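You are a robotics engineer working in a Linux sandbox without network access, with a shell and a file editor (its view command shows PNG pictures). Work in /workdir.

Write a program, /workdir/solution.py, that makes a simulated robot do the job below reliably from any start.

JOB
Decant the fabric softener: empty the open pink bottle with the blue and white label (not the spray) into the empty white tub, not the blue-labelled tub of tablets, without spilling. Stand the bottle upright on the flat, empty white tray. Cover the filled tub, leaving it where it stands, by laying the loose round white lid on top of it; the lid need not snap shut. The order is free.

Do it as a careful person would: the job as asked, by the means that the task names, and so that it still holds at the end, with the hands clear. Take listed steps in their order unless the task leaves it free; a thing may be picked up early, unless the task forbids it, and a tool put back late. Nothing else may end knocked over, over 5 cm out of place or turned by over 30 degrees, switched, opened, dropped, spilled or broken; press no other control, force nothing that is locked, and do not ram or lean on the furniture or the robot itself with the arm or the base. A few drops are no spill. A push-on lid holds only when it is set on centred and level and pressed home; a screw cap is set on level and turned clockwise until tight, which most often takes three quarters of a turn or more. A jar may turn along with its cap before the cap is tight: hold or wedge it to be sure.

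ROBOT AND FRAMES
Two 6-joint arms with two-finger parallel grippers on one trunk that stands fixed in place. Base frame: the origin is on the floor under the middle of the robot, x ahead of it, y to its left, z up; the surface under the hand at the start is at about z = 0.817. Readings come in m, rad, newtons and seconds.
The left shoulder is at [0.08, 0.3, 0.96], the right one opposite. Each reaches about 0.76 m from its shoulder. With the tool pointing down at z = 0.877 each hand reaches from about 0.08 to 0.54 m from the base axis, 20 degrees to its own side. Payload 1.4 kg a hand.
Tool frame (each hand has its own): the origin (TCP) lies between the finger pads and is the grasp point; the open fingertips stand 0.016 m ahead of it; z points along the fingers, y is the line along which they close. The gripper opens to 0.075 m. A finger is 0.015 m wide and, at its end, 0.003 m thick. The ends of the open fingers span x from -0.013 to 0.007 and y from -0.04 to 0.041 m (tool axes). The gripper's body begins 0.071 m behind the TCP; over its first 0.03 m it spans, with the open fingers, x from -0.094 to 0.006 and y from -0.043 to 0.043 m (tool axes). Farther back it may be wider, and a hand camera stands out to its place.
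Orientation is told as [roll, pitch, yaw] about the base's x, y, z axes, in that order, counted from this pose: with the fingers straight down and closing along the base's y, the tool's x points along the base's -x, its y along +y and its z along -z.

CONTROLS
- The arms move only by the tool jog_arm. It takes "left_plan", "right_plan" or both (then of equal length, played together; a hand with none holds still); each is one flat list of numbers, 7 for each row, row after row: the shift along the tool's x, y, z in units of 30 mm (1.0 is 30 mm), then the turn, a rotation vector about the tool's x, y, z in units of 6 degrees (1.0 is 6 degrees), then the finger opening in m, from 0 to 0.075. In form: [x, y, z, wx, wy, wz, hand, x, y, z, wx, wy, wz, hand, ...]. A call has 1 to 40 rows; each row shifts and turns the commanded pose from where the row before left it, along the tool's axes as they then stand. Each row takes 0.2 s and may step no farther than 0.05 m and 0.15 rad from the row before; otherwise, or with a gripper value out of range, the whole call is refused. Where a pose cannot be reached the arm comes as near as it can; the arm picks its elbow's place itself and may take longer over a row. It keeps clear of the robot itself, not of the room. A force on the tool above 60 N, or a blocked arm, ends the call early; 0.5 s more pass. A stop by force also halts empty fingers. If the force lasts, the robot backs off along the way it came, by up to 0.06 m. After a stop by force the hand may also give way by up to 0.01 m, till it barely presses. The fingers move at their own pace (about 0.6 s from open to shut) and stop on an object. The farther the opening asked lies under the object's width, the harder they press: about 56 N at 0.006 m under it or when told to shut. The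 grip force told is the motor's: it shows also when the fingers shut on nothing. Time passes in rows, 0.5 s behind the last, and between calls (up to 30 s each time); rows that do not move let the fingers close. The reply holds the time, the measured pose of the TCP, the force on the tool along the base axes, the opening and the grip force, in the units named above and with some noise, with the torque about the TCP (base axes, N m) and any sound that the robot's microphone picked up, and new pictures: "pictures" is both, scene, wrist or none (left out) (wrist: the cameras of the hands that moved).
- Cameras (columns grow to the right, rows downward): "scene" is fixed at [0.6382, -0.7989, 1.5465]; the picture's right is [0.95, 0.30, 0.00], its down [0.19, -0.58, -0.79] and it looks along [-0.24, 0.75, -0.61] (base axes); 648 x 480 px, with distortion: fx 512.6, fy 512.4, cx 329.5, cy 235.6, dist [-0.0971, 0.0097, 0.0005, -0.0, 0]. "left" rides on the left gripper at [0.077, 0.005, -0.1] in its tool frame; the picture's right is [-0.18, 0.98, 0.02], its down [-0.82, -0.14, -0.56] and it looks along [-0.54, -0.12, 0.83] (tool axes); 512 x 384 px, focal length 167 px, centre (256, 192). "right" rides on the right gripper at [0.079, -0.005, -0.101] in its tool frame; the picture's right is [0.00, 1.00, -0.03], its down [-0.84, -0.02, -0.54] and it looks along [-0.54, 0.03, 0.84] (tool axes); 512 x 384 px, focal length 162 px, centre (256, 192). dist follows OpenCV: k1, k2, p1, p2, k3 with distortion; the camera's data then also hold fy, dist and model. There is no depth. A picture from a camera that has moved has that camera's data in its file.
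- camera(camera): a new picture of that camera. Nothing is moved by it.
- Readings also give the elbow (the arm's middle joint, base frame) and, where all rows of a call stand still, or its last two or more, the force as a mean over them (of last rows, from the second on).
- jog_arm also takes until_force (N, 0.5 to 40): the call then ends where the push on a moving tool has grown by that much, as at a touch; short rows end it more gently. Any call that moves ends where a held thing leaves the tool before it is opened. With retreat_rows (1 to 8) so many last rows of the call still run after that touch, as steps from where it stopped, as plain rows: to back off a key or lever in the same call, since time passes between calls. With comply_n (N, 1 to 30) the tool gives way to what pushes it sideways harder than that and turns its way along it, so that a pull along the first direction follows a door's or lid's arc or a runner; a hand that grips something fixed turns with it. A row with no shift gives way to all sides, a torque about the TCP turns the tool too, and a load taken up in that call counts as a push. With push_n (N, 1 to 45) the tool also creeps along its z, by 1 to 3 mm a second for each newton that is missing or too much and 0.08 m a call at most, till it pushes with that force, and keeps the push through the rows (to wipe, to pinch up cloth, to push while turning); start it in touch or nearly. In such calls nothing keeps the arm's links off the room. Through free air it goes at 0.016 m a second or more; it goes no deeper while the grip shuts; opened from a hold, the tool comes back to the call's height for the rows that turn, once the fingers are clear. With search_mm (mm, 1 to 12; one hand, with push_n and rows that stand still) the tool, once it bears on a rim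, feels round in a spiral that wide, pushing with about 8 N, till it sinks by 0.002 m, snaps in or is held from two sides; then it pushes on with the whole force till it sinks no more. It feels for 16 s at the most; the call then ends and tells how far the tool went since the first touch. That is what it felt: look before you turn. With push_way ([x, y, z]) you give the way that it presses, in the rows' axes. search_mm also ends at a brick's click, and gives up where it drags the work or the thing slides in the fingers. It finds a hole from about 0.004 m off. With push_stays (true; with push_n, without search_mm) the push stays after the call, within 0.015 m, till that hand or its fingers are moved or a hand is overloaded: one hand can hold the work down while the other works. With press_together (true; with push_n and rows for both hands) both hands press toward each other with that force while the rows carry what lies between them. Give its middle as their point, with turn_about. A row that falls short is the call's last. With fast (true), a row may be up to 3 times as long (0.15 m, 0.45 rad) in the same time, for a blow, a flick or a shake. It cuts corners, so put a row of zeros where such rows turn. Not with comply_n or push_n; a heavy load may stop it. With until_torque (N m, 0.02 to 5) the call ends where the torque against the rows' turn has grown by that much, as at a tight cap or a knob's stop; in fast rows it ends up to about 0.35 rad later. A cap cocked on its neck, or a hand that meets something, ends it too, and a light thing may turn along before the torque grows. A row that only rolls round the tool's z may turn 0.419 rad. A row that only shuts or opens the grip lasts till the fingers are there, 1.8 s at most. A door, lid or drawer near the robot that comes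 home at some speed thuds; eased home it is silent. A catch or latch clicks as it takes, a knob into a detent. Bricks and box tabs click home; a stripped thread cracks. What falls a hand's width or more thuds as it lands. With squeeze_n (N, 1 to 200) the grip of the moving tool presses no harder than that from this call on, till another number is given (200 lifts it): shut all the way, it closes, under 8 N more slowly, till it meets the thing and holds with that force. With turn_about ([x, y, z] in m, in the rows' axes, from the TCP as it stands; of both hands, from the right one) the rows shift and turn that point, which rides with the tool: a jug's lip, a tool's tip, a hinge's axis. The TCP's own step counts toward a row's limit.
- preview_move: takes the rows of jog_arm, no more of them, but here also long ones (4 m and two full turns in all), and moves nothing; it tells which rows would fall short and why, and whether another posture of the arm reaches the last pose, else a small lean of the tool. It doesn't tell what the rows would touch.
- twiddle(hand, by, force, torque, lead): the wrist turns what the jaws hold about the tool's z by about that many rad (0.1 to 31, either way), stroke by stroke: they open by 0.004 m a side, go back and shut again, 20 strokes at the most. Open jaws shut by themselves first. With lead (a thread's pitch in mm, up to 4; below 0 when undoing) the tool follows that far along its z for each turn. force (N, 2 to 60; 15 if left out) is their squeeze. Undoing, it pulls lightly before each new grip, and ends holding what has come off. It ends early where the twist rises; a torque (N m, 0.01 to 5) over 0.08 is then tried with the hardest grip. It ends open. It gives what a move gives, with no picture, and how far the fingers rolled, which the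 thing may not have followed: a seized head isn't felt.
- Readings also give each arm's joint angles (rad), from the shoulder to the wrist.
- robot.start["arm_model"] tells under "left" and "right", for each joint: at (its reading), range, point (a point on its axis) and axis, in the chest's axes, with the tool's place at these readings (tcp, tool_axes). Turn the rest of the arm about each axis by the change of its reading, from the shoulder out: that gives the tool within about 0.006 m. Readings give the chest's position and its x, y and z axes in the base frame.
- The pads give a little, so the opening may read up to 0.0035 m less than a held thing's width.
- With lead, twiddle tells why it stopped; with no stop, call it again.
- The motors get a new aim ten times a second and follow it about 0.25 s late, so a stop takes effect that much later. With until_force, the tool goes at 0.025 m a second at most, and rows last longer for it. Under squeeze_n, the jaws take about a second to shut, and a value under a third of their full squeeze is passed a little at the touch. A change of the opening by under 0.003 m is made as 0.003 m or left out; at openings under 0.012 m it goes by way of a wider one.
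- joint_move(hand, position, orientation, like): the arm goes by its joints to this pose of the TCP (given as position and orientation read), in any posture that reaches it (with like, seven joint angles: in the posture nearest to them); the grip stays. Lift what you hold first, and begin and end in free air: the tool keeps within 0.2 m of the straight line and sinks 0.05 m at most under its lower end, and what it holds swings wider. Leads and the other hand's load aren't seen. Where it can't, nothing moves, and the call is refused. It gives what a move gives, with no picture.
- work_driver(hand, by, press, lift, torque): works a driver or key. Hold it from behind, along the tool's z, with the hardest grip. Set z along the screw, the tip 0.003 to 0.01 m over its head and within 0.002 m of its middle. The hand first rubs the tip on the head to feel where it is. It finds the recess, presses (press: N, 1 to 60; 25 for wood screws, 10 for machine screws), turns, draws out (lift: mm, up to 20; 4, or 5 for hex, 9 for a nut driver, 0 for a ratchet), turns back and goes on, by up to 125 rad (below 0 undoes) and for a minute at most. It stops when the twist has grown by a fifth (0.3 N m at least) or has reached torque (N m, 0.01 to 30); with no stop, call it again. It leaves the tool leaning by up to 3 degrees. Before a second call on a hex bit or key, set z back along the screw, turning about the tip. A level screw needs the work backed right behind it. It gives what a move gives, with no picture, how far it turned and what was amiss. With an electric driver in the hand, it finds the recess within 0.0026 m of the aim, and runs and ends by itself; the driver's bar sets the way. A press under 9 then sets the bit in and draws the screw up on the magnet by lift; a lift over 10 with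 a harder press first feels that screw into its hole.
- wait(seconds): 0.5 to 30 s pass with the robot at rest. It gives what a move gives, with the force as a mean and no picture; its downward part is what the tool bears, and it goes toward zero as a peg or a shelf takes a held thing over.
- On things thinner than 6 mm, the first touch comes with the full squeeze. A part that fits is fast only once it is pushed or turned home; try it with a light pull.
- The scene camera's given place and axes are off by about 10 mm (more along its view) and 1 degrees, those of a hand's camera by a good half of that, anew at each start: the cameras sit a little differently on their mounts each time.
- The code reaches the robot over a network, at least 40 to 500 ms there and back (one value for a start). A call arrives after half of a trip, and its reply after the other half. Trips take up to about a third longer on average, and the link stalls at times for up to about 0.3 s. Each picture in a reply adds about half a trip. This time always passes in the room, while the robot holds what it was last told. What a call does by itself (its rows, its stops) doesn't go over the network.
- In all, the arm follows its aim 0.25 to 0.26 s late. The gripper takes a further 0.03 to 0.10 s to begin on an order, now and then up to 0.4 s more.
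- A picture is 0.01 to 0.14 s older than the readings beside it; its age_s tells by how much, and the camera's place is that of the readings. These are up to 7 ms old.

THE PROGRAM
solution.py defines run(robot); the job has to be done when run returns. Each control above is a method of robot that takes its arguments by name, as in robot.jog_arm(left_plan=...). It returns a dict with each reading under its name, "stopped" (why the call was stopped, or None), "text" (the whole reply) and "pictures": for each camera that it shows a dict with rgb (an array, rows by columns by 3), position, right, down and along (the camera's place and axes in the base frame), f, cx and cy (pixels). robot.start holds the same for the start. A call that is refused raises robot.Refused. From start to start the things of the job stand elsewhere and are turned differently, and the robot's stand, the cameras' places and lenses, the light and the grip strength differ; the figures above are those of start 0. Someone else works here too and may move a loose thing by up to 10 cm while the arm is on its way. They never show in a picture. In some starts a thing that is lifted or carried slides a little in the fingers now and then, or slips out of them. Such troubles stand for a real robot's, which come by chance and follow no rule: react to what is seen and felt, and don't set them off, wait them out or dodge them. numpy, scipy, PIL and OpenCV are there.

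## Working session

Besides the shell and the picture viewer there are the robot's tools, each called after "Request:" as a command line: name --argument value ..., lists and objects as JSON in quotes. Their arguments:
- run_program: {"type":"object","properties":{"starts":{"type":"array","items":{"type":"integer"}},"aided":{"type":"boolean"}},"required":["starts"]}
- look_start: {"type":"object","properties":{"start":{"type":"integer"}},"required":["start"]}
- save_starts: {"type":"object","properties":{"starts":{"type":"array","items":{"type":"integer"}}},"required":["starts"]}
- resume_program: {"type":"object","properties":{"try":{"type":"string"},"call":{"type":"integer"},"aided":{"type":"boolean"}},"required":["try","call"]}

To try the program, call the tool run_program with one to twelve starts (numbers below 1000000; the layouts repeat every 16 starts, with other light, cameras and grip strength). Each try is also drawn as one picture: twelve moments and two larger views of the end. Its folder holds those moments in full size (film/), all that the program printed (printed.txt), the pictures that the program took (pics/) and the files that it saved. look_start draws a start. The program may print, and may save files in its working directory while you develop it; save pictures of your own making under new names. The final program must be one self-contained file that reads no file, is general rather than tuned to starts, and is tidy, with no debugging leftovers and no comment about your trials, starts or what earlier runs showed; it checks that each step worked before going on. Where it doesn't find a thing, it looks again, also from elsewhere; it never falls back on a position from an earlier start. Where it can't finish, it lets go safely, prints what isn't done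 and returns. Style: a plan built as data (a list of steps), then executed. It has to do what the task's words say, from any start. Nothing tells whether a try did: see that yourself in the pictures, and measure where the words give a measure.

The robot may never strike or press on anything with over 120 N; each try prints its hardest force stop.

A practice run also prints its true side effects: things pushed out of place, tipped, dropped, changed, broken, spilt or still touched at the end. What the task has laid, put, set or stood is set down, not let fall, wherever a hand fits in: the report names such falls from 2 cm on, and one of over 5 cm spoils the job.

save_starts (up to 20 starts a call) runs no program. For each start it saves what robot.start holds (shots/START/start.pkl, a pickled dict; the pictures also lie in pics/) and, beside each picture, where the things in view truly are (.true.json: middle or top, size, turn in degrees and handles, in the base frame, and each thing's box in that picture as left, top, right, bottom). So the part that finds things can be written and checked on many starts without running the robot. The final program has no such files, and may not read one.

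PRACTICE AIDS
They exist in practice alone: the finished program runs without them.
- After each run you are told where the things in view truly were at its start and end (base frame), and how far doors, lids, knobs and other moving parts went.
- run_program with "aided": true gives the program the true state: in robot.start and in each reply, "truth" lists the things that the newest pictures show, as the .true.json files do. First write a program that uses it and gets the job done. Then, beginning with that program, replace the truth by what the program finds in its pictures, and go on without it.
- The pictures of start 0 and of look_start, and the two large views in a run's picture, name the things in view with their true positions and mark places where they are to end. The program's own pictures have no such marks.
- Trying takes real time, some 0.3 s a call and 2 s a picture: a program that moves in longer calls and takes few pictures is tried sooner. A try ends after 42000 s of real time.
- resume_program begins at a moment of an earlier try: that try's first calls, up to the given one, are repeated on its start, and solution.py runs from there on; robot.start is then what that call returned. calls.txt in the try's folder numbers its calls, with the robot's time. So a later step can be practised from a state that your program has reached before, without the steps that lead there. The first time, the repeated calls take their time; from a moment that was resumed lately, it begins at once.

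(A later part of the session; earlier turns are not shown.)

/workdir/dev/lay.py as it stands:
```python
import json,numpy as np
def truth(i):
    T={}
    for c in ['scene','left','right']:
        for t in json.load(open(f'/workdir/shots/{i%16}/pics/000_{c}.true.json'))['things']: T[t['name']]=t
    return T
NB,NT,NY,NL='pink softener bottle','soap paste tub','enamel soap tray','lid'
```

```bash
cd /workdir && cat src/i_moves.py src/j_bottle.py
```

```text
# ---------------------------------------------------------------- getting about

CARRY_HEIGHT = 0.065


def bulk(arm, opening=None):
    """Points on the hand and on what it holds, in the tool's frame."""
    hand = skin(hand_parts(arm.read("opening") if opening is None else opening))
    return np.vstack([hand, arm.hold().apply(arm.held.cloud)]) if arm.held else hand


def options(*choices):
    """Every combination of the choices, one array for each."""
    return box(*choices).T


def choose(bench, arm, poses, cost, points, ignore=(), least=0.006):
    """The index and the cost of the best row of poses that is all in reach and free, or None."""
    room = arm.room(poses).min(1)
    rows = np.flatnonzero(room > 0.02)
    cost = cost[rows] + 100 * np.maximum(0.16 - room[rows], 0) ** 2
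    rows, cost = (values[np.argsort(cost)[:150]] for values in (rows, cost))
    free = bench.clearance(poses[rows].apply(points), ignore).min(1)
    cost = np.where(free > least, cost + 100 * np.maximum(least + 0.015 - free, 0), np.inf)
    return (rows[cost.argmin()], cost.min()) if np.isfinite(cost).any() else None


def travel(bench, arm, goal):
    """Take the hand to a pose through free air, rising over what is in the way."""
    start, points = arm.tool(), bulk(arm)
    wanted = min(0.03, *(bench.clearance(end.apply(points)) - 0.003 for end in (start, goal)))
    high = max(start.place[2], goal.place[2])
    routes = [[start, goal]] + [[start, *(end.shifted((high + rise - end.place[2]) * UP) for end in (start, goal)), goal]
                                for rise in (0.0, 0.04, 0.08, 0.12, 0.16, 0.22)]
    for route, straight in product(routes, (False, True)):
        legs = zip(route, route[1:])
        path = np.vstack([arm.joints_for(a.line_to(b)) if straight else
                          np.linspace(arm.joints_for(a), arm.joints_for(b), 30) for a, b in legs])
        tools = arm.tool(path)
        upright = arm.held is not BOTTLE or (tools @ arm.hold()).tilt().max() < bench.pose(BOTTLE).tilt() + 8 * DEG
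        in_reach = joint_room(path).min() > min(joint_room(arm.joints()), 0) - 0.02
        if upright and in_reach and bench.clearance(tools.apply(points)).min() > wanted:
            return arm.follow(path, *((0.025, 0.1) if arm.held else (0.045, 0.14)))
    raise Setback(f"the {arm.name} hand has no free way")


def rest_pose(arm):
    return Pose([0.30, 0.38 * arm.side, 1.05], tool_axes(-15 * DEG * arm.side, 58 * DEG))


def survey_pose(arm):
    return Pose([0.45, 0.20 * arm.side, 1.075], tool_axes(-14 * DEG * arm.side, 63 * DEG))


def rest(bench, arm):
    if np.linalg.norm(arm.tool().place - rest_pose(arm).place) > 0.02:
        travel(bench, arm, rest_pose(arm))


def look_over(bench, arm, place, short, height):
    """Bring an empty hand about so far short of a place and so high over the counter, and look."""
    back, rise, pitch = options(np.arange(0, 0.25, 0.02), np.arange(0, 0.16, 0.03), np.arange(40, 76, 5) * DEG)
    way = arm.azimuth(place)
    poses = Pose(np.append(place[:2], bench.level) - np.outer(short + back, heading(way)) + np.outer(height + rise, UP),
                 tool_axes(way, pitch))
    best = choose(bench, arm, poses[:, None], 20 * (back + rise) + np.abs(pitch - 65 * DEG), bulk(arm), least=0.025)
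    travel(bench, arm, poses[best[0]] if best else survey_pose(arm))
    return bench.look(arm)


def confirm(bench, thing, views):
    """See the thing again; return how far it is from where it was taken to be."""
    before = bench.place(thing)
    if not bench.locate(thing, views):
        raise Setback(f"the {thing.name} is not where it was")
    return gap(before, bench.place(thing))


def grasp(bench, arm, thing, squeeze):
    """Shut the fingers on a thing that stands between them."""
    pose = bench.pose(thing)
    arm.fingers(0.0, squeeze_n=squeeze)
    arm.held, arm.first_hold = thing, arm.tool().inverse() @ pose
    bench.belief.renew((arm.name, "hold"), thing.play)
    del bench.standing[thing]
    feel_grip(bench, arm)


def let_go(bench, arm):
    """Count the held thing as standing where it is now."""
    bench.belief.renew(arm.held, [0.004] * 2, bench.place(arm.held)[:2])
    bench.standing[arm.held] = np.eye(3)
    arm.held, arm.weight = None, 0.0


def feel_grip(bench, arm):
    thing = arm.held
    narrowest, widest = GRIP_WIDTHS[thing]
    if not narrowest < arm.read("opening") < widest:
        let_go(bench, arm)
        raise Setback(f"the {thing.name} is not in the fingers")


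def see_grip(bench, arm, views):
    feel_grip(bench, arm)
    bench.check_hold(arm, views)


GRIP_WIDTHS = {BOTTLE: (0.02, 0.073), LID: (0.002, 0.02)}


# ---------------------------------------------------------------- step: look round

def prepare_cameras(bench):
    """Raise both hands and learn how their cameras sit and point."""
    for arm in bench.arms:
        if not arm.calibrated:
            pictures = [bench.robot.start["pictures"][arm.name]]
            for pose in (survey_pose(arm), rest_pose(arm)):
                arm.move(pose, 0.045, 0.14)
                pictures.append(bench.picture(arm))
            arm.calibrated = any(bench.calibrate(arm, some) for some in (pictures, pictures[1:], pictures[:2]))
            bench.look(arm, 10 * DEG)


def cameras_ready(bench):
    return all(arm.calibrated for arm in bench.arms)


def survey(bench):
    """Find everything that is not in a hand, from the fixed camera and from both hands."""
    views = [bench.look()]
    for arm in bench.arms:
        arm.move(survey_pose(arm), 0.045, 0.14)
        views.append(bench.look(arm))
    bench.find_edge(views)
    for thing, spread in ((BOTTLE, 0.01), (TUB, 0.005), (LID, 0.005), (TRAY, 0.005)):
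        bench.locate(thing, views, spread)
    bench.find_edge([bench.look_for(None, view)[0] for view in views])


def all_found(bench):
    return len(bench.standing) == 4


# ---------------------------------------------------------------- steps: the bottle

BOTTLE_SQUEEZE = 32
STAND_OFF = 0.075
FULL_TILT, LEAST_TILT = 130 * DEG, 121 * DEG


def pouring_poses(tub, way, spin, tilt):
    """The bottle's poses as it tips toward a heading, with its lip kept low over the tub."""
    way, spin, tilt = (value[..., None] for value in np.broadcast_arrays(way, spin, tilt))
    ahead = heading(way[..., 0])
    lean = turn(np.cross(UP, ahead) * tilt)
    above = np.interp(tilt / DEG, [0, 45, 60, 75, 90, 130], [0.165, 0.112, 0.078, 0.05, 0.038, 0.04])
    short = np.interp(tilt / DEG, [0, 45, 95, 130], [0.11, 0.02, 0.02, 0.008])
    lip = tub + (TUB.height + above) * UP - short * ahead
    return Pose(lip, lean) @ Pose(-BOTTLE.radii[-1] * ahead - BOTTLE.height * UP, turn((way + spin) * UP))


def plan_pour(bench, arm, hold, tilt):
    """The cost, heading and spin of the easiest way to tip the bottle that far over the tub, or None."""
    tub = bench.place(TUB)
    way, spin = options(np.arange(-120, -39, 5) * DEG * arm.side + arm.azimuth(tub),
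                        np.arange(10, 91, 5) * DEG * arm.side - bearing(hold.axes[2]))
    tilts = np.append(np.array([0, 45, 70, 90, 108]) * DEG, tilt)
    poses = pouring_poses(tub, way[:, None], spin[:, None], tilts) @ hold.inverse()
    best = choose(bench, arm, poses, -arm.room(poses).min(1), skin(hand_parts(2 * BOTTLE.radius)), [BOTTLE])
    return best and (best[1], way[best[0]], spin[best[0]])


def backed_off(pose, distance=STAND_OFF):
    return pose.shifted(-distance * heading(bearing(pose.axes[..., 2])) + 0.2 * distance * UP)


def plan_grasp(bench, arm, foot, to_pour):
    """The cost and the pose of the best grasp round the body of a bottle that stands there, or None."""
    plans = []
    for pitch, height in ((14, 0.098), (19, 0.09), (24, 0.085), (30, 0.085), (38, 0.085)):
        swerve = np.arange(-60, 61, 6) * DEG
        poses = Pose(np.tile(foot + height * UP, (len(swerve), 1)), tool_axes(arm.azimuth(foot) + swerve, pitch * DEG))
        best = choose(bench, arm, stack(poses, backed_off(poses), poses.shifted(CARRY_HEIGHT * UP)),
                      np.abs(swerve) + abs(pitch - 20) / 30, skin(hand_parts(WIDE_OPEN)), [BOTTLE])
        if best:
            pose = poses[best[0]]
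            pour_plan = plan_pour(bench, arm, pose.inverse() @ Pose(foot), LEAST_TILT + 3 * DEG) if to_pour else [0]
            plans += [(best[1] + pour_plan[0], pose)] if pour_plan else []
    return min(plans, key=lambda plan: plan[0], default=None)


def pick_bottle(bench, arm, to_pour):
    """Take the bottle round its body and lift it."""
    rest(bench, bench.other(arm))
    foot = bench.place(BOTTLE)
    plan = plan_grasp(bench, arm, foot, to_pour)
    if not plan:
        raise Setback(f"the {arm.name} hand cannot get round the bottle")
    arm.asked = WIDE_OPEN
    travel(bench, arm, backed_off(plan[1]))
    for distance in (0.045, 0.0):
        if confirm(bench, BOTTLE, [bench.look(arm)]) > 0.015:
            raise Setback("the bottle has been moved")
        pose = backed_off(plan[1].shifted(bench.place(BOTTLE) - foot), distance - 0.002)
        arm.move(pose, 0.012)
        arm.settle(pose)
    if confirm(bench, BOTTLE, [bench.look(arm)]) > 0.008:
        raise Setback("the bottle has been moved")
    grasp(bench, arm, BOTTLE, BOTTLE_SQUEEZE)
    for rise in (0.02, 0.04, CARRY_HEIGHT):
        arm.move(pose.shifted(rise * UP), 0.012)
        weigh(arm)
    arm.settle(pose.shifted(CARRY_HEIGHT * UP), 0.006)
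    see_grip(bench, arm, [bench.look(arm)])


def weigh(arm):
    arm.weight = float(np.clip(arm.felt_weight(), 0, 8))


def upright_poses(arm, feet, ways):
    """Tool poses, pointing these ways, that hold the bottle upright on these places."""
    return Pose(feet, turn(np.multiply.outer(ways - bearing(arm.hold().axes[2]), UP))) @ arm.hold().inverse()


def plan_standing(bench, arm, feet, cost):
    """The best of these places to stand the held bottle on and the tool's heading there, or None."""
    index, swerve = options(range(len(feet)), np.arange(-48, 49, 12) * DEG)
    index = index.astype(int)
    ways = arm.azimuth(feet[index]) + swerve
    poses = upright_poses(arm, feet[index], ways)
    best = choose(bench, arm, stack(poses, backed_off(poses), poses.shifted(CARRY_HEIGHT * UP)),
                  cost[index] + np.abs(swerve), skin(hand_parts(WIDE_OPEN)), least=0.002)
    return best and (feet[index[best[0]]], ways[best[0]])


def set_bottle_down(bench, arm, foot, way):
    """Lower the bottle till it bears on what is under it, let go and draw the hand back."""
    arm.move(upright_poses(arm, foot + 0.02 * UP, way), 0.015)
    see_grip(bench, arm, [bench.look(arm)])
    pose = upright_poses(arm, foot, way)
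    arm.settle(pose.shifted(0.012 * UP), 0.003)
    for _ in range(12):
        before = arm.tool().place[2]
        arm.move(Pose(np.append(pose.place[:2], before - 0.005), pose.axes), 0.005)
        if arm.tool().place[2] > before - 0.002 and before < pose.place[2] + 0.005:
            break
    if arm.tool().place[2] > pose.place[2] + 0.01:
        arm.move(pose.shifted(CARRY_HEIGHT * UP))
        raise Setback("the bottle has met something before it stood")
    arm.unload()
    let_go(bench, arm)
    arm.fingers(WIDE_OPEN)
    arm.move(backed_off(arm.tool()), 0.012)


def park_bottle(bench, arm, next_arm, to_pour):
    """Stand the bottle on a free part of the counter from which the next arm can take it."""
    inset, along = options(np.arange(0.06, 0.17, 0.025), np.arange(-0.3, 0.31, 0.025))
    feet = bench.edge + np.column_stack([inset, along, 0 * inset]) @ bench.room.T + bench.level * UP
    free = np.min([thing.distance((feet - bench.place(thing)) @ bench.standing[thing]) for thing in bench.standing], 0)
    cost = 5 * np.abs(feet[:, 1]) + 40 * np.maximum(0.1 - free, 0)
    good = [k for k in np.argsort(cost)[:16] if free[k] > 0.05 and plan_grasp(bench, next_arm, feet[k], to_pour)]
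    plan = good and plan_standing(bench, arm, feet[good], cost[good])
    if not plan:
        raise Setback("there is no free place to stand the bottle")
    travel(bench, arm, upright_poses(arm, plan[0] + CARRY_HEIGHT * UP, plan[1]))
    set_bottle_down(bench, arm, *plan)


def take_bottle(bench):
    """Get the bottle into the hand that can best pour from it."""
    if not bench.holder(BOTTLE):
        plans = [(plan[0] + (arm is bench.right), arm) for arm in bench.arms
                 if (plan := plan_grasp(bench, arm, bench.place(BOTTLE), True))]
        if plans:
            return pick_bottle(bench, min(plans, key=lambda plan: plan[0])[1], True)
        pick_bottle(bench, bench.nearer_arm(BOTTLE), False)
    if not ready_to_pour(bench):
        park_bottle(bench, bench.holder(BOTTLE), bench.nearer_arm(TUB), True)
        pick_bottle(bench, bench.nearer_arm(TUB), True)


def ready_to_pour(bench):
    arm = bench.holder(BOTTLE)
    return bool(arm and arm.hold().inverse().place[2] < 0.112 and plan_pour(bench, arm, arm.hold(), LEAST_TILT))


def pour(bench):
    """Tip the bottle over the tub a little at a time, let it drain and right it again."""
    arm = bench.holder(BOTTLE)
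    plans = [(plan[0] - 10 * tilt, tilt, *plan[1:]) for tilt in np.linspace(LEAST_TILT, FULL_TILT, 4)
             if (plan := plan_pour(bench, arm, arm.hold(), tilt))]
    _, most, way, spin = min(plans)
    tub, reached = bench.place(TUB), 0.0

    def tools(tilt):
        return pouring_poses(tub, way, spin, tilt) @ arm.hold().inverse()

    travel(bench, arm, tools(0.0))
    try:
        for count, tilt in enumerate(np.append([0, 25 * DEG], np.linspace(45 * DEG, most, 22))):
            arm.follow(arm.joints_for(tools(np.linspace(reached, tilt, int((tilt - reached) / 0.08) + 2)[1:])), 0.02, 0.06)
            reached = tilt
            feel_grip(bench, arm)
            weigh(arm)
            if count % 3 == 2 or count == 0:
                see_grip(bench, arm, [bench.look(arm)])
                if bench.locate(TUB, [bench.look(bench.other(arm)), bench.look()]) and gap(tub, bench.place(TUB)) > 0.012:
                    raise Setback("the tub has been moved")
            arm.settle(tools(tilt), 0.005, 2, arm.hold().apply([BOTTLE.height * UP])[0])
        bench.readings.update(bench.robot.wait(seconds=4))
        bench.drained = bench.pose(BOTTLE).tilt() > LEAST_TILT - 3 * DEG
    finally:
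        if arm.held:
            arm.follow(arm.joints_for(tools(np.linspace(reached, 0, 30))), 0.025, 0.1)


def bottle_emptied(bench):
    return bench.drained


def tray_places(bench):
    """Places on the tray's floor for the bottle's foot, and a cost that favours the middle."""
    x, y = options(*(np.linspace(-1, 1, 5) * (half - BOTTLE.radius - 0.02) for half in TRAY.half))
    return bench.pose(TRAY).apply(np.column_stack([x, y, 0 * x + TRAY.floor])), 40 * np.hypot(x, y)


def stand_bottle(bench):
    """Stand the bottle on the tray, passing it to the other hand if the tray is out of this one's reach."""
    arm, nearer = bench.holder(BOTTLE), bench.nearer_arm(TRAY)
    if arm and not plan_standing(bench, arm, *tray_places(bench)):
        park_bottle(bench, arm, nearer, False)
    if not bench.holder(BOTTLE):
        pick_bottle(bench, nearer, False)
    arm = bench.holder(BOTTLE)
    plan = plan_standing(bench, arm, *tray_places(bench))
    if not plan:
        raise Setback("the tray is out of reach")
    tray, (foot, way) = bench.place(TRAY), plan
    travel(bench, arm, upright_poses(arm, foot + CARRY_HEIGHT * UP, way))
    if confirm(bench, TRAY, [bench.look(arm), bench.look(bench.other(arm)), bench.look()]) > 0.015:
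        raise Setback("the tray has been moved")
    set_bottle_down(bench, arm, foot + bench.place(TRAY) - tray, way)


def bottle_on_tray(bench):
    if bench.holder(BOTTLE):
        return False
    views = bench.look_all()
    bench.locate(TRAY, views)
    if not bench.locate(BOTTLE, views):
        return False
    return TRAY.distance(bench.pose(TRAY).inverse().apply([bench.place(BOTTLE) - UP]))[0] < -BOTTLE.radius
```

```bash
cd /workdir && cat src/k_lid.py src/l_plan.py; cat dev/build.sh dev/spy.py dev/mock.py dev/replay.py
```

```text
# ---------------------------------------------------------------- steps: the lid

LID_SQUEEZE, LID_OPENING, LID_LEAN = 22, 0.036, 8 * DEG


def plan_pinch(bench, arm):
    """A pose with one finger over and one under the lid's overhanging edge, or None."""
    swerve, pitch, roll = options(np.arange(-48, 49, 4) * DEG, np.arange(4, 31, 2) * DEG, (-np.pi / 2, np.pi / 2))
    inward = bench.room[:, 0]
    edge = bench.place(LID) - LID.radius * inward + LID.height / 2 * UP
    edge += min(0.002, -0.022 - bench.inset(edge)) * inward
    poses = Pose(np.tile(edge, (len(roll), 1)), tool_axes(bearing(inward) + swerve, pitch, roll))
    best = choose(bench, arm, stack(poses, poses.shifted(-0.04 * inward + 0.04 * UP), poses.shifted(-0.03 * inward)),
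                  6 * pitch + np.abs(swerve) + (roll * arm.side > 0), skin(hand_parts(LID_OPENING)), [LID], 0.0)
    return best and poses[best[0]]


def take_lid(bench):
    """Pinch the lid where it overhangs the counter and lift it."""
    if bench.holder(LID):
        return
    arm = bench.nearer_arm(LID)
    rest(bench, bench.other(arm))
    view = look_over(bench, arm, bench.place(LID), 0.0, 0.13)
    confirm(bench, LID, [view, bench.look()])
    bench.find_edge([bench.look_for(None, view)[0]])
    lid, pose, inward = bench.place(LID), plan_pinch(bench, arm), bench.room[:, 0]
    if not pose:
        raise Setback("no hand gets at the lid's edge")
    arm.asked = LID_OPENING
    travel(bench, arm, pose.shifted(-0.04 * inward + 0.04 * UP))
    if confirm(bench, LID, [bench.look(arm), bench.look()]) > 0.012:
        raise Setback("the lid has been moved")
    pose = pose.shifted(bench.place(LID) - lid)
    for goal in (pose.shifted(-0.03 * inward), pose):
        arm.move(goal, 0.012)
        arm.settle(goal)
    grasp(bench, arm, LID, LID_SQUEEZE)
    hold = arm.first_hold
    pinched = turn_onto(hold.axes[:, 2], [0, np.sign(hold.axes[1, 2]), 0])
    arm.first_hold = Pose(pinched @ hold.place * [1, 0, 1], pinched @ hold.axes) @ Pose(-LID.height / 2 * UP)
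    arm.move(pose.shifted(CARRY_HEIGHT * UP), 0.012)
    see_grip(bench, arm, [bench.look(), bench.look(arm)])


def lid_in_hand(bench):
    return bench.holder(LID) is not None


def laying_poses(bench, arm, ways):
    """Tool poses that hook the lid's far side over the tub's rim, with the lower finger just above the rim."""
    ahead = heading(ways)
    spin = ways - bearing(-arm.hold().inverse().place)
    middle = bench.place(TUB) + (TUB.height * bench.size(TUB) + 0.003) * UP + 0.004 * ahead
    return Pose(middle, turn(LID_LEAN * np.cross(UP, ahead)) @ turn(np.multiply.outer(spin, UP))) @ arm.hold().inverse()


def lay_lid(bench):
    """Lay the lid on the tub, far side first, and draw the fingers out from under its near side."""
    arm = bench.holder(LID)
    watcher = bench.other(arm)
    confirm(bench, TUB, [look_over(bench, watcher, bench.place(TUB), 0.17, 0.22), bench.look()])
    ways = arm.azimuth(bench.place(TUB)) + np.arange(-90, 91, 5) * DEG
    poses = laying_poses(bench, arm, ways)
    poses = stack(poses, poses.shifted(0.04 * UP), poses.shifted(-0.05 * heading(ways)))
    best = choose(bench, arm, poses, -arm.room(poses).min(1), skin(hand_parts(0.02)), [TUB])
    if not best:
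        raise Setback("the tub is out of reach of the hand that holds the lid")
    way = ways[best[0]]
    travel(bench, arm, laying_poses(bench, arm, way).shifted(0.04 * UP))
    for rise in (0.014, 0.0):
        views = [bench.look(watcher), bench.look(), bench.look(arm)]
        see_grip(bench, arm, views)
        if confirm(bench, TUB, views) > 0.015:
            raise Setback("the tub has been moved")
        pose = laying_poses(bench, arm, way).shifted(rise * UP)
        arm.move(pose, 0.008)
        arm.settle(pose, 1.5 * MM, 5, arm.hold().place)
    arm.fingers(0.017)
    let_go(bench, arm)
    del bench.standing[LID]
    arm.move(pose.shifted(-0.05 * heading(way)), 0.005)
    rest(bench, arm)


def tub_covered(bench):
    return True


# ---------------------------------------------------------------- the plan

def clear_hands(bench):
    for arm in bench.arms:
        rest(bench, arm)


def hands_clear(bench):
    return all(not arm.held and bench.clearance(arm.tool().apply(bulk(arm))) > 0.05 for arm in bench.arms)


Step = namedtuple("Step", "aim action check")

PLAN = [
    Step("set up the hands' cameras", prepare_cameras, cameras_ready),
    Step("find the bottle, the tub, the lid and the tray", survey, all_found),
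    Step("take up the bottle", take_bottle, ready_to_pour),
    Step("empty the bottle into the tub", pour, bottle_emptied),
    Step("stand the bottle on the tray", stand_bottle, bottle_on_tray),
    Step("take up the lid", take_lid, lid_in_hand),
    Step("lay the lid on the tub", lay_lid, tub_covered),
    Step("bring the hands clear", clear_hands, hands_clear),
]


def run(robot):
    bench = Bench(robot)
    for step in PLAN:
        for attempt in range(3):
            try:
                step.action(bench)
                if step.check(bench):
                    break
            except Setback as setback:
                print(setback)
        else:
            print("not done:", step.aim)
            return
#!/bin/sh
# ./build.sh [extra dev files...]  (no args: final program)
cd /workdir; cat src/*.py > solution.py; for f in "$@"; do cat dev/$f >> solution.py; done; python3 -c "exec(open('/workdir/solution.py').read())"


# ======== development tracing
import pickle as _pk, time as _tm, traceback as _tb, functools as _ft
_NM={'bottle':'pink softener bottle','tub':'soap paste tub','tray':'enamel soap tray','lid':'lid'}
class _Spy:
    def __init__(s,r): s.r=r; s.start=r.start; s.Refused=r.Refused; s.log=[('start',{},r.start,None)]; s.T={}; s.bench=None; s.out=open('trace.txt','w'); s.t=0; s.see(r.start)
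    def see(s,r):
        for x in r.get('truth') or []: s.T[x['name']]=x
        s.t=r.get('time',s.t)
    def __getattr__(s,n):
        def f(**k):
            b=s.bench; r=getattr(s.r,n)(**k); s.see(r); s.log.append((n,k,r,None))
            for l in r['text'].split('\n'):
                if n!='camera' and l and not l.startswith(('left','right','chest','time')): s.p('   !!',l[:160])
            return r
        return f
    def p(s,*a): print('%3d %5.1f'%(len(s.log)-1,s.t),*a,file=s.out,flush=True)
    def err(s,th):
        b=s.bench
        if th not in b.standing and not b.holder(th): return ''
        P=b.pose(th); c=P.apply([th.height/2*UP])[0]; t=s.T.get(_NM[th.name])
        return '%s tilt %.1f'%(np.round(c,3),P.tilt()/DEG)+(' err %s ttilt %s'%(np.round((c-t['centre'])*1000),t.get('tilt')) if t else '')
_S=None
def _wrap(o,n,post):
    f=o[n] if isinstance(o,dict) else getattr(o,n)
    @_ft.wraps(f)
    def g(*a,**k):
        r=f(*a,**k); post(r,*a); return r
    o.__setitem__(n,g) if isinstance(o,dict) else setattr(o,n,g)
_N=[]; _F=[]
def _note(r,b,th,v,f): _N.append('%s%.2f/%.1f%s'%(v.arm.name[0] if v.arm else 's',f.support,f.shown,'' if r else 'X')); _F.append((v.index,v.arm.name if v.arm else 'scene',th.name,v.pose.place,v.pose.axes,f.pose.place,f.pose.axes,f.support,r))
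def _pop(): x=' '.join(_N); _N.clear(); return x
_wrap(Bench,'note',_note)
_wrap(Bench,'view',lambda r,b,*a:(setattr(r,'index',len(_S.log)-1),setattr(_S,'bench',b)))
_wrap(Bench,'locate',lambda r,b,th,*a:_S.p('locate',th.name,r,_pop(),_S.err(th)))
_wrap(Bench,'check_hold',lambda r,b,arm,*a:_S.p('hold',r,_pop(),_S.err(arm.held),'tcp in thing',np.round(arm.hold().inverse().place*1000),np.round(arm.hold().axes[:,2],2),'op',arm.read('opening')))
_wrap(Arm,'settle',lambda r,arm,*a:_S.p('settle',arm.name,'%.1f'%(r*1000),'w %.1f'%arm.felt_weight(),'room %.2f'%joint_room(arm.joints())))
_wrap(Arm,'fingers',lambda r,arm,*a:_S.p('fingers',arm.name,r,np.round(arm.tool().place,3),'az %.0f pitch %.0f'%(bearing(arm.tool().axes[:,2])/DEG,-np.arcsin(arm.tool().axes[2,2])/DEG),arm.read('grip_force')))
_wrap(Arm,'unload',lambda r,arm,*a:_S.p('unload',_S.err(arm.held)))
_wrap(Setback,'__init__',lambda r,e,*a:_S.p('SETBACK',*a))
def _step(f):
    def g(b):
        _S.p('>>',f.__name__); r=f(b)
        if r is not None: _S.p('<<',f.__name__,r)
        return r
    return g
PLAN=[s._replace(action=_step(s.action),check=_step(s.check)) for s in PLAN]
_run=run
def run(robot):
    global _S
    _S=_Spy(robot); t0=_tm.process_time()
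    try: _run(_S)
    except Exception: _S.p(_tb.format_exc()); print(_tb.format_exc()[-600:])
    finally:
        _S.p('cpu',round(_tm.process_time()-t0)); _pk.dump(_S.log,open('log.pkl','wb')); _pk.dump(_F,open('fits.pkl','wb'))
from lib import *
import lib, traceback
class Fake:
    Refused=ValueError
    def __init__(s,st):
        s.start=st; s.P={h:rpose(st,h) for h in('left','right')}; s.o={h:0.075 for h in s.P}; s.n=0; s.rows=0; s.room=9
    def rep(s):
        r={'stopped':None,'text':'','pictures':s.start['pictures']}
        for h,p in s.P.items(): r[h+'_position']=p.place; r[h+'_orientation']=Rotation.from_matrix(p.axes*[-1,1,-1]).as_euler('xyz'); r[h+'_opening']=s.o[h]
        return r
    def camera(s,**k): return s.rep()
    wait=camera
    def jog_arm(s,**k):
        s.n+=1
        for h in s.P:
            for row in np.reshape(k.get(h+'_plan',[]),(-1,7)):
                assert np.linalg.norm(row[:3])*.03<=.05 and np.linalg.norm(row[3:6])*6*DEG<=.15
                s.P[h]=s.P[h]@Pose(row[:3]*.03,turn(row[3:6]*6*DEG)); s.o[h]=row[6] or (0.064 if s.o[h]>0.05 else 0.009); s.rows+=1
        return s.rep()
def sim(i,rng=None,amt=0.1):
    st=pickle.load(open(f'../shots/{i}/start.pkl','rb')); T=truth(i); P={t:tpose(T,t) for t in (BOTTLE,TUB,LID,TRAY)}; psi=(T[NL]['yaw']%360-180)*DEG; ev=[]; edge=P[LID].place*[1,1,0]-0.039*heading(psi)
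    if rng:
        t=[BOTTLE,TUB,LID,TRAY][rng.integers(4)]
        while 1:
            p=P[t].shifted(heading(rng.uniform(0,7))*rng.uniform(0.3,1)*amt); ins=(p.place-edge)@heading(psi)
            if 0.3-t.radius>ins>(0.03 if t is LID else t.radius*.8) and all(gap(p.place,P[o].place)>min(t.radius,.08)+min(o.radius,.08)+0.02 for o in P if o is not t): break
        P[t]=p; ev.append(f'[{t.name}->{p.place[:2]}]')
    class V: pass
    Bench.view=lambda b,*a:V(); Bench.level_view=lambda b,v,*a:v; Bench.calibrate=lambda *a:True; Bench.check_hold=lambda *a:True; Bench.look_for=lambda b,t,v:(v,None)
    def fe(b,*a): b.belief.renew('room',[1e-3],psi); b.belief.renew('level',[1e-3],P[LID].place[2]); b.edge=heading(psi)*(edge@heading(psi))
    def loc(b,t,*a,**k):
        if t not in b.standing: b.belief.renew(t,[1e-3]*2,P[t].place[:2]); b.standing[t]=P[t].axes
        return True
    Bench.find_edge=fe; Bench.locate=loc
    for k,v in STUBS.items(): setattr(lib,k,v)
    def g(b,arm,t,*a):
        z=arm.tool().axes[:,2]; ev.append('%s:%s p%.0f a%.0f'%(arm.name[0],t.name[0],-np.arcsin(z[2])/DEG,(bearing(z)-arm.azimuth(arm.tool().place))/DEG)); return G0(b,arm,t,*a)
    lib.grasp=g; lib.print=lambda *a:ev.append(' '.join(map(str,a)))
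    r=Fake(st); t0=time.time(); w=r.wait
    def wt(**k):
        b=B[-1]
        if b.holder(BOTTLE): ev.append('tilt%.0f'%(b.pose(BOTTLE).tilt()/DEG))
        return w()
    r.wait=wt
    try: lib.run(r)
    except Exception: ev.append(traceback.format_exc()[-700:])
    print(i,'calls',r.n,'rows',r.rows,'%.0fs'%(time.time()-t0),' | '.join(e for k,e in enumerate(ev) if k==0 or e!=ev[k-1]))
G0=lib.grasp; B=[]; I0=Bench.__init__; Bench.__init__=lambda b,r:(B.append(b),I0(b,r))[1]
STUBS={}
if __name__=='__main__':
    if sys.argv[1]=='r':
        for k in range(int(sys.argv[2]),int(sys.argv[3])): print(k,end=': '); sim(k%16,np.random.default_rng(k))
    else:
        for i in sys.argv[1:]: sim(int(i))
from lib import *
import lib
class End(BaseException): pass
class Replay:
    Refused=ValueError
    def __init__(s,run,stop=10**9): s.L=load(run); s.start=s.L[0][2]; s.i=0; s.stop=stop; s.last=s.start
    def camera(s,camera):
        if s.i>=s.stop: raise End
        j=s.i+1
        while j<len(s.L) and s.L[j][0]!='camera': s.last=s.L[j][2]; B[-1].readings.update(s.last); j+=1
        if j>=len(s.L) or s.L[j][1]['camera']!=camera: print('diverged at',j); raise End
        s.i=j; return s.L[j][2]
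    def jog_arm(s,**k):
        if s.i>=s.stop: raise End
        if s.i+1<len(s.L) and s.L[s.i+1][0]!='camera': s.i+=1; s.last=s.L[s.i][2]
        return s.last
    wait=jog_arm
B=[]; VS={}; I0=Bench.__init__; V0=Bench.view
def _i(b,r): B.append(b); I0(b,r)
def _v(b,*a): v=V0(b,*a); VS[b.robot.i]=v; return v
Bench.__init__=_i; Bench.view=_v
def upto(run,i):
    try: lib.run(Replay(run,i))
    except End: pass
    return B[-1]
```

```bash
cd /workdir && cat dev/lib.py dev/t9.py dev/mont.py; cat runs/010_start23/trace.txt | cut -c1-170; cat runs/010_start13/trace.txt | cut -c1-170
```

```text
import glob as _g, pickle, time, sys
for _f in sorted(_g.glob('/workdir/src/*.py')): exec(compile(open(_f).read(),_f,'exec'))
from mont import mont
from lay import truth,NB,NT,NY,NL
np.set_printoptions(precision=2,suppress=True,linewidth=220)
def rpose(r,h): return Pose(r[h+'_position'],Rotation.from_euler('xyz',r[h+'_orientation']).as_matrix()@np.diag([-1.,1,-1]))
def load(run): return pickle.load(open(f'/workdir/runs/{run}/log.pkl','rb'))
NAMES={'bottle':NB,'tub':NT,'tray':NY,'lid':NL}
def tpose(T,s):
    t=T[NAMES[s.name]]; return Pose([t['centre'][0],t['centre'][1],t['foot_top_z'][0]],turn([0,0,t['yaw']*DEG]) if s.name=='tray' else None)
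def crop(view,shape,pose,size=256,cover=None,dots=True,outline=None):
    o=outline or shape.outline((view.pose.place-pose.place)@pose.axes); P=pose.apply(o.points); uv=view.project(P); ok=view.shows(P,cover)
    w=np.clip(uv,0,view.rgb.shape[1::-1]); lo,hi=w.min(0),w.max(0); c=(lo+hi)/2; s=size/((hi-lo).max()*1.2+6)
    M=np.array([[s,0,size/2-s*c[0]],[0,s,size/2-s*c[1]]]); im=cv2.warpAffine(view.rgb[:,:,::-1],M,(size,size),flags=cv2.INTER_CUBIC)
    if dots:
        for p,k in zip(uv*s+M[:,2],ok): cv2.circle(im,tuple(np.round(p*16).astype(int).tolist()),10,(0,255,0) if k else (0,0,255),-1,cv2.LINE_AA,4)
    return im
def views():
    D=pickle.load(open('/workdir/v/views.pkl','rb')); out={}
    for k,d in D.items():
        v=View(d['pic']); v.pose=Pose(d['place'],d['axes']); v.cover=d['cover'].astype(np.float32); v.T=d['T']; v.psi=d['psi']; out[k]=v
    return out
S12=[1,2,3,4,5,6,7,8,9,10,11,14]
def crop2(view,shape,pose,size=400,cover=None):
    o=shape.outline((view.pose.place-pose.place)@pose.axes); fo=view.profiles(o,pose,2,cover); off,cl=nearest_edges(fo,2)
    w=fo.pixels; lo,hi=w.min(0),w.max(0); c=(lo+hi)/2; s=size/((hi-lo).max()*1.15+6)
    M=np.array([[s,0,size/2-s*c[0]],[0,s,size/2-s*c[1]]]); im=cv2.warpAffine(view.rgb[:,:,::-1],M,(size,size),flags=cv2.INTER_CUBIC)
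    for p,a,k in zip(w*s+M[:,2],off,cl): cv2.circle(im,tuple(np.round(p*16).astype(int).tolist()),20,(255,128,0) if k<0.5 else (0,0,255) if abs(a)>1 else (0,255,0),-1,cv2.LINE_AA,4)
    return im
from lib import *
class R: pass
np.set_printoptions(precision=1)
for s in map(int,sys.argv[1:]) if sys.argv[1:] else S12:
    L=load(f'007_start{s}'); T=truth(s); r=R(); r.start=L[0][2]; t0=time.time(); b=Bench(r); M=[]
    o=b.sightings
    def sg(thing,looks,guess,spread):
        x=o(thing,looks,guess,spread); M.append((gap(guess.place,tpose(T,thing).place)<0.025,x[0])); return x
    b.sightings=sg
    def V(i,arm,span=3*DEG):
        b.readings.update(L[i][2]); v=b.view(L[i][2]['pictures'][arm.name if arm else 'scene'],arm); return b.level_view(v,span) if arm else v
    def loc(sh,vs,*a):
        M.clear(); ok=b.locate(sh,vs,*a)
        return '%s %.2f/%.2f %s'%(sh.name[:3],max([m for t,m in M if t],default=0),max([m for t,m in M if not t],default=0),'%.0f,%.0f,%.0f'%tuple((b.place(sh)-tpose(T,sh).place)*1000) if ok else 'NO')
    assert b.calibrate(b.left,[L[i][2]['pictures']['left'] for i in (0,1,3)]) and b.calibrate(b.right,[L[i][2]['pictures']['right'] for i in (0,2,9)])
    V(1,b.left,9*DEG);V(2,b.right,9*DEG); vs=[V(2,None),V(3,b.left),V(9,b.right)]; b.find_edge(vs)
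    print(s,'psi %.1f'%(b.belief['room'][0]/DEG-(T[NL]['yaw']%360-180)),loc(BOTTLE,vs,0.01),'|',loc(TUB,vs),'|',loc(LID,vs),'|',loc(TRAY,vs),end=' ')
    b.find_edge(vs); print('inset %.1f'%(b.inset(tpose(T,LID).place)*1000),'t %.0f'%(time.time()-t0))
    print('     ',loc(BOTTLE,[V(5,b.left)]),'|',loc(BOTTLE,[V(6,b.left)]),'|',loc(LID,[v:=V(11,b.right)]),b.find_edge([v]) or '%.1f'%(b.inset(b.place(LID))*1000),'|',loc(LID,[V(12,b.right)]),'|',loc(LID,[V(13,b.right)]),'|',loc(TUB,[V(15,b.right)]))
import cv2,numpy as np,sys,pickle
def mont(ims,cols,out,scale=1.0,labels=None):
    ims=[cv2.resize(i,None,fx=scale,fy=scale,interpolation=cv2.INTER_CUBIC if scale>1 else cv2.INTER_AREA) for i in ims]
    H=max(i.shape[0] for i in ims); W=max(i.shape[1] for i in ims)
    ims=[cv2.copyMakeBorder(i,0,H-i.shape[0],0,W-i.shape[1],0) for i in ims]
    if labels:
        for i,l in zip(ims,labels): cv2.putText(i,str(l),(4,16),0,0.55,(0,255,255),1,cv2.LINE_AA)
    while len(ims)%cols: ims.append(np.zeros_like(ims[0]))
    cv2.imwrite(out,np.vstack([np.hstack(ims[k:k+cols]) for k in range(0,len(ims),cols)]))
if __name__=='__main__':
    run,cols,scale=sys.argv[1],int(sys.argv[2]),float(sys.argv[3])
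    L=pickle.load(open(run+'/log.pkl','rb'))
    ims=[L[int(a[:-1])][2]['pictures'][{'s':'scene','l':'left','r':'right'}[a[-1]]]['rgb'][:,:,::-1] for a in sys.argv[4:]]
    mont(ims,cols,'/workdir/v/m.png',scale,[a+' '+str(L[int(a[:-1])][0]) for a in sys.argv[4:]])
  0   0.0 >> prepare_cameras
 10  10.4 >> cameras_ready
 10  10.4 << cameras_ready True
 10  10.4 >> survey
 15  15.8 locate bottle True l0.77/1.0 r0.69/1.0 s0.73/1.0 [0.509 0.082 0.908] tilt 0.0 err [ 0.  1. -0.] ttilt 0
 15  15.8 locate tub True r0.67/1.0 s0.79/1.0 l0.68/0.7 [ 0.575 -0.096  0.863] tilt 0.0 err [2. 1. 1.] ttilt 0
 15  15.8 locate lid True r0.72/1.0 s0.76/0.8 l0.85/0.8 [ 0.526 -0.267  0.819] tilt 0.0 err [ 3.  2. -0.] ttilt 0
 15  15.8 locate tray True l0.94/1.0 s0.87/1.0 r0.96/0.5 [0.538 0.241 0.821] tilt 0.0 err [-2. -1. -1.] ttilt 0
 15  15.8 >> all_found
 15  15.8 << all_found True
 15  15.8 >> take_bottle
 18  25.3 locate bottle True l0.77/1.0 [0.511 0.081 0.908] tilt 0.0 err [ 2. -0. -0.] ttilt 0
 19  27.2 settle left 0.4 w 0.6 room 0.66
 20  27.2 locate bottle True l0.76/1.0 [0.511 0.081 0.908] tilt 0.0 err [ 2. -0. -0.] ttilt 0
 21  29.4 settle left 0.7 w -0.2 room 0.84
 22  29.4 locate bottle False  [0.511 0.081 0.908] tilt 0.0 err [ 2. -0. -0.] ttilt 0
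 22  29.4 SETBACK the bottle is not where it was
 22  29.4 >> take_bottle
 24  31.4 locate bottle True l0.75/1.0 [0.511 0.081 0.908] tilt 0.0 err [ 2. -0. -0.] ttilt 0
 25  33.3 settle left 1.8 w 0.2 room 0.65
 26  33.3 locate bottle True l0.76/1.0 [0.511 0.081 0.908] tilt 0.0 err [ 2. -0. -0.] ttilt 0
 27  35.5 settle left 0.7 w -0.5 room 0.84
 28  35.5 locate bottle False  [0.511 0.081 0.908] tilt 0.0 err [ 2. -0. -0.] ttilt 0
 28  35.5 SETBACK the bottle is not where it was
 28  35.5 >> take_bottle
 30  37.5 locate bottle True l0.74/1.0 [0.511 0.081 0.908] tilt 0.0 err [ 2. -0. -0.] ttilt 0
 34  42.1 settle left 1.3 w -0.5 room 0.65
 35  42.1 locate bottle True l0.76/1.0 [0.511 0.081 0.908] tilt 0.0 err [ 2. -0. -0.] ttilt 0
 36  44.3 settle left 1.3 w -0.3 room 0.84
 37  44.3 locate bottle False  [0.511 0.081 0.908] tilt 0.0 err [ 2. -0. -0.] ttilt 0
 37  44.3 SETBACK the bottle is not where it was
 37  44.3 cpu 7
  0   0.0 >> prepare_cameras
 10  10.8 >> cameras_ready
 10  10.8 << cameras_ready True
 10  10.8 >> survey
 15  16.4 locate bottle True l0.76/0.9 r0.70/1.0 s0.79/1.0 [0.534 0.111 0.909] tilt 0.0 err [0. 2. 1.] ttilt 0
 15  16.4 locate tub True s0.77/1.0 r0.78/1.0 l0.74/1.0 [ 0.591 -0.145  0.864] tilt 0.0 err [1. 1. 1.] ttilt 0
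 15  16.4 locate lid True r0.76/1.0 s0.82/1.0 l0.87/1.0 [ 0.51  -0.331  0.82 ] tilt 0.0 err [1. 1. 1.] ttilt 0
 15  16.4 locate tray True l0.97/1.0 s0.93/0.8 r0.94/0.6 [0.552 0.286 0.822] tilt 0.0 err [-0. -0.  0.] ttilt 0
 15  16.4 >> all_found
 15  16.4 << all_found True
 15  16.4 >> take_bottle
 18  26.5 locate bottle True r0.74/1.0 [0.534 0.111 0.91 ] tilt 0.0 err [0. 2. 2.] ttilt 0
 20  29.6 settle right 1.7 w 0.6 room 1.02
 21  29.6 locate bottle True r0.71/1.0 [0.534 0.111 0.91 ] tilt 0.0 err [0. 2. 2.] ttilt 0
 23  32.9 settle right 0.5 w -0.2 room 1.09
 24  32.9 locate bottle True r0.67/0.9 [0.534 0.111 0.91 ] tilt 0.0 err [0. 2. 2.] ttilt 0
 25  35.0 fingers right 0.0637 [0.535 0.113 0.906] az 41 pitch 19 27.2
 30  42.7 settle right 2.5 w 4.9 room 1.06
 31  42.7 hold True r0.66/0.9 [0.535 0.111 0.978] tilt 0.2 err [2. 1. 5.] ttilt 0 tcp in thing [ 1.  1. 89.] [-0.95  0.   -0.32] op 0.0637
 31  42.7 >> ready_to_pour
 31  42.7 << ready_to_pour True
 31  42.7 >> pour
 34  52.2 hold True r0.65/0.9 [ 0.607 -0.269  0.985] tilt 0.6 err [ 2.  2. -2.] ttilt 1 tcp in thing [ 1.  1. 90.] [-0.95 -0.   -0.32] op 0.0637
 36  52.2 locate tub True s0.82/0.6 l0.77/1.0 [ 0.592 -0.145  0.864] tilt 0.0 err [2. 1. 1.] ttilt 0
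 36  52.2 settle right 2.3 w 3.5 room 0.35
 37  56.2 settle right 0.1 w 4.0 room 0.74
 39  58.8 hold True r0.68/0.9 [ 0.601 -0.241  0.971] tilt 44.1 err [ 3.  1. -1.] ttilt 44 tcp in thing [ 1.  1. 89.] [-0.95  0.   -0.32] op 0.0637
 41  58.8 locate tub True s0.83/0.5 l0.79/1.0 [ 0.592 -0.145  0.864] tilt 0.0 err [2. 1. 1.] ttilt 0
 41  58.8 settle right 2.3 w 5.7 room 0.92
 43  62.2 settle right 0.7 w 4.7 room 0.93
 44  63.6 settle right 2.7 w 5.3 room 0.90
 46  64.8 hold True r0.66/0.9 [ 0.604 -0.251  0.965] tilt 56.7 err [ 3.  0. -1.] ttilt 56 tcp in thing [ 1.  1. 89.] [-0.95 -0.   -0.32] op 0.0637
 48  64.8 locate tub True s0.84/0.5 l0.79/1.0 [ 0.593 -0.145  0.864] tilt 0.0 err [3. 1. 1.] ttilt 0
 49  66.6 settle right 3.2 w 5.4 room 0.86
 51  69.0 settle right 2.5 w 4.2 room 0.83
 52  70.2 settle right 3.9 w 5.8 room 0.81
 54  71.5 hold True r0.65/0.9 [ 0.605 -0.258  0.961] tilt 69.2 err [ 3. -1. -2.] ttilt 69 tcp in thing [ 1.  1. 89.] [-0.95 -0.   -0.32] op 0.0637
 56  71.5 locate tub True s0.84/0.5 l0.80/1.0 [ 0.592 -0.145  0.864] tilt 0.0 err [2. 1. 1.] ttilt 0
 57  73.5 settle right 2.3 w 4.9 room 0.77
 59  75.9 settle right 1.7 w 4.6 room 0.75
 60  77.2 settle right 2.9 w 5.5 room 0.72
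 62  78.4 hold True r0.67/0.9 [ 0.605 -0.259  0.964] tilt 81.1 err [ 4. -0. -1.] ttilt 81 tcp in thing [ 1.  1. 89.] [-0.95 -0.01 -0.33] op 0.0637
 64  78.4 locate tub True s0.84/0.5 l0.80/1.0 [ 0.592 -0.145  0.864] tilt 0.0 err [2. 1. 1.] ttilt 0
 64  78.4 settle right 4.5 w 5.8 room 0.69
 66  82.0 settle right 3.0 w 4.1 room 0.65
 67  83.2 settle right 4.6 w 5.0 room 0.63
 69  84.4 hold True r0.68/0.9 [ 0.606 -0.257  0.98 ] tilt 93.9 err [ 4. -2. -1.] ttilt 94 tcp in thing [ 1.  1. 89.] [-0.95 -0.01 -0.33] op 0.0637
 71  84.4 locate tub True s0.83/0.5 l0.79/1.0 [ 0.592 -0.145  0.864] tilt 0.0 err [2. 1. 1.] ttilt 0
 73  87.7 settle right 1.9 w 1.7 room 0.60
 74  88.9 settle right 4.7 w 3.1 room 0.57
 76  91.3 settle right 4.2 w 1.4 room 0.54
 78  92.5 hold True r0.66/0.9 [ 0.603 -0.245  0.996] tilt 105.9 err [ 3. -1. -1.] ttilt 106 tcp in thing [ 1.  1. 89.] [-0.95 -0.01 -0.33] op 0.0634
 80  92.5 locate tub True s0.83/0.6 l0.81/1.0 [ 0.592 -0.145  0.864] tilt 0.0 err [2. 1. 1.] ttilt 0
 80  92.5 settle right 2.8 w 1.7 room 0.51
 81  94.5 settle right 4.6 w 1.7 room 0.47
 83  97.0 settle right 1.4 w 0.6 room 0.43
 85  98.2 hold True r0.67/0.9 [ 0.601 -0.231  1.017] tilt 117.8 err [ 3. -1. -1.] ttilt 118 tcp in thing [ 1.  1. 89.] [-0.95 -0.   -0.33] op 0.0632
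 87  98.2 locate tub True s0.84/0.6 l0.80/1.0 [ 0.592 -0.145  0.864] tilt 0.0 err [2. 1. 1.] ttilt 0
 88 100.2 settle right 1.4 w 0.7 room 0.39
 90 102.5 settle right 1.2 w 0.7 room 0.33
 91 103.7 settle right 3.1 w 1.5 room 0.28
 93 104.9 hold True r0.64/0.9 [ 0.598 -0.214  1.029] tilt 130.3 err [ 2. -1. -1.] ttilt 130 tcp in thing [ 1.  1. 90.] [-0.95 -0.   -0.32] op 0.0632
 95 104.9 locate tub True s0.80/0.7 l0.80/1.0 [ 0.592 -0.145  0.864] tilt 0.0 err [2. 1. 1.] ttilt 0
 95 104.9 settle right 2.7 w 1.7 room 0.21
 97 118.2 >> bottle_emptied
 97 118.2 << bottle_emptied True
 97 118.2 >> stand_bottle
100 127.0 hold True r0.68/0.9 [ 0.507 -0.008  0.936] tilt 1.4 err [3. 0. 1.] ttilt 1 tcp in thing [ 1.  1. 89.] [-0.95  0.   -0.33] op 0.0632
101 128.7 settle right 1.7 w 0.5 room 0.91
106 134.4 unload [ 0.506 -0.007  0.911] tilt 0.2 err [2. 3. 1.] ttilt 0
107 135.8 fingers right 0.0751 [ 0.507 -0.007  0.906] az 33 pitch 19 0.1
111 145.5 locate bottle True l0.74/1.0 [ 0.507 -0.011  0.91 ] tilt 0.0 err [ 3. -1.  2.] ttilt 0
112 147.6 settle left 1.1 w -0.1 room 0.85
113 147.6 locate bottle True l0.73/1.0 [ 0.507 -0.011  0.91 ] tilt 0.0 err [ 3. -1.  2.] ttilt 0
114 149.9 settle left 1.2 w -0.9 room 0.96
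115 149.9 locate bottle True l0.69/0.9 [ 0.507 -0.011  0.909] tilt 0.0 err [ 3. -1.  1.] ttilt 0
116 152.1 fingers left 0.0643 [ 0.509 -0.013  0.906] az -35 pitch 19 31.6
119 156.8 settle left 2.3 w 0.4 room 1.15
120 156.8 hold True l0.71/0.9 [ 0.508 -0.011  0.972] tilt 0.5 err [4. 1. 2.] ttilt 0 tcp in thing [ 1. -1. 90.] [-0.95  0.   -0.32] op 0.0643
124 161.8 locate tray True s0.92/0.8 r0.93/1.0 [0.553 0.286 0.823] tilt 0.0 err [1. 0. 1.] ttilt 0
126 164.2 hold True l0.71/0.9 [0.551 0.286 0.932] tilt 0.2 err [ 3.  2. -1.] ttilt 0 tcp in thing [ 1. -0. 90.] [-0.95  0.   -0.32] op 0.0643
128 166.8 settle left 1.6 w 1.6 room 0.84
132 171.3 unload [0.554 0.287 0.912] tilt 0.7 err [ 3.  1. -1.] ttilt 1
133 172.7 fingers left 0.0751 [0.555 0.287 0.908] az -1 pitch 18 0.0
134 175.5 >> bottle_on_tray
137 175.5 locate tray True l0.90/0.8 s0.85/0.8 r0.75/0.8 [0.553 0.286 0.823] tilt 0.0 err [ 1. -0.  1.] ttilt 0
137 175.5 locate bottle True l0.78/1.0 s0.77/1.0 r0.73/1.0 [0.554 0.286 0.91 ] tilt 0.0 err [ 2.  0. -2.] ttilt 0
137 175.5 << bottle_on_tray True
137 175.5 >> take_lid
141 181.9 locate lid True r0.79/1.0 s0.79/0.9 [ 0.511 -0.331  0.82 ] tilt 0.0 err [2. 1. 1.] ttilt 0
144 187.4 locate lid True s0.82/1.0 r0.79/0.5 [ 0.511 -0.331  0.82 ] tilt 0.0 err [2. 1. 1.] ttilt 0
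145 189.9 settle right 1.0 w -1.9 room 0.17
146 191.5 settle right 1.3 w -1.2 room 0.20
147 193.9 fingers right 0.0103 [ 0.451 -0.333  0.823] az 38 pitch 7 20.0
150 196.3 hold True s0.79/0.9 r0.78/0.4 [ 0.505 -0.33   0.873] tilt 9.3 err [3. 0. 1.] ttilt 9 tcp in thing [-60.  -4.   4.] [-0.01  1.    0.01] op 0.0083
150 196.3 >> lid_in_hand
150 196.3 << lid_in_hand True
150 196.3 >> lay_lid
153 201.1 locate tub True l0.77/1.0 s0.76/1.0 [ 0.593 -0.145  0.864] tilt 0.0 err [3. 1. 1.] ttilt 0
157 206.0 hold True l0.75/0.9 s0.60/0.9 r0.82/0.4 [ 0.595 -0.144  0.959] tilt 8.8 err [2. 2. 2.] ttilt 9 tcp in thing [-59.  -3.   4.] [-0.01  1.    0.03] op 0.0083
157 206.0 locate tub True r0.72/1.0 l0.82/0.8 s0.75/0.7 [ 0.593 -0.145  0.864] tilt 0.0 err [3. 1. 1.] ttilt 0
159 209.8 settle right 0.5 w -0.2 room 0.47
162 209.8 hold True l0.86/0.9 s0.68/0.8 r0.87/0.5 [ 0.597 -0.145  0.934] tilt 7.7 err [1. 0. 2.] ttilt 8 tcp in thing [-58.  -3.   4.] [-0.02  1.    0.02] op 0.0083
162 209.8 locate tub True r0.72/0.8 l0.83/0.8 s0.77/0.6 [ 0.593 -0.145  0.864] tilt 0.0 err [3. 1. 1.] ttilt 0
163 212.2 settle right 0.9 w -1.0 room 0.46
164 213.6 fingers right 0.0173 [ 0.544 -0.161  0.933] az 52 pitch 5 0.1
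166 222.1 >> tub_covered
166 222.1 << tub_covered True
166 222.1 >> clear_hands
167 226.3 >> hands_clear
167 226.3 << hands_clear True
167 226.3 cpu 15
```

```bash
cd /workdir; ls runs/010_start13 runs/010_start13/film; ls runs/010_start13/pics | head -100 | tr '\n' ' '
```

```text
runs/010_start13:
calls.txt
film
film.png
fits.pkl
log.pkl
pics
printed.txt
solution.py
trace.txt

runs/010_start13/film:
00_0s.png
01_16s.png
02_40s.png
03_59s.png
04_72s.png
05_85s.png
06_98s.png
07_118s.png
08_150s.png
09_176s.png
10_201s.png
11_226s.png
000_left.json 000_left.png 000_right.json 000_right.png 000_scene.json 000_scene.png 002_left.json 002_left.png 005_left.json 005_left.png 006_left.json 006_left.png 008_right.json 008_right.png 011_right.json 011_right.png 012_right.json 012_right.png 013_scene.json 013_scene.png 015_left.json 015_left.png 018_right.json 018_right.png 022_right.json 022_right.png 026_right.json 026_right.png 029_right.json 029_right.png 038_right.json 038_right.png 042_right.json 042_right.png 043_left.json 043_left.png 044_scene.json 044_scene.png 048_right.json 048_right.png 049_left.json 049_left.png 050_scene.json 050_scene.png 056_right.json 056_right.png 057_left.json 057_left.png 058_scene.json 058_scene.png 065_right.json 065_right.png 066_left.json 066_left.png 067_scene.json 067_scene.png 074_right.json 074_right.png 075_left.json 075_left.png 076_scene.json 076_scene.png 082_right.json 082_right.png 083_left.json 083_left.png 084_scene.json 084_scene.png 092_right.json 092_right.png 093_left.json 093_left.png 094_scene.json 094_scene.png 100_right.json 100_right.png 101_left.json 101_left.png 102_scene.json 102_scene.png 109_right.json 109_right.png 110_left.json 110_left.png 111_scene.json 111_scene.png 118_right.json 118_right.png 131_left.json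 131_left.png 133_left.json 133_left.png 136_left.json 136_left.png 141_left.json 141_left.png 144_left.json 144_left.png 145_right.json 145_right.png 
```

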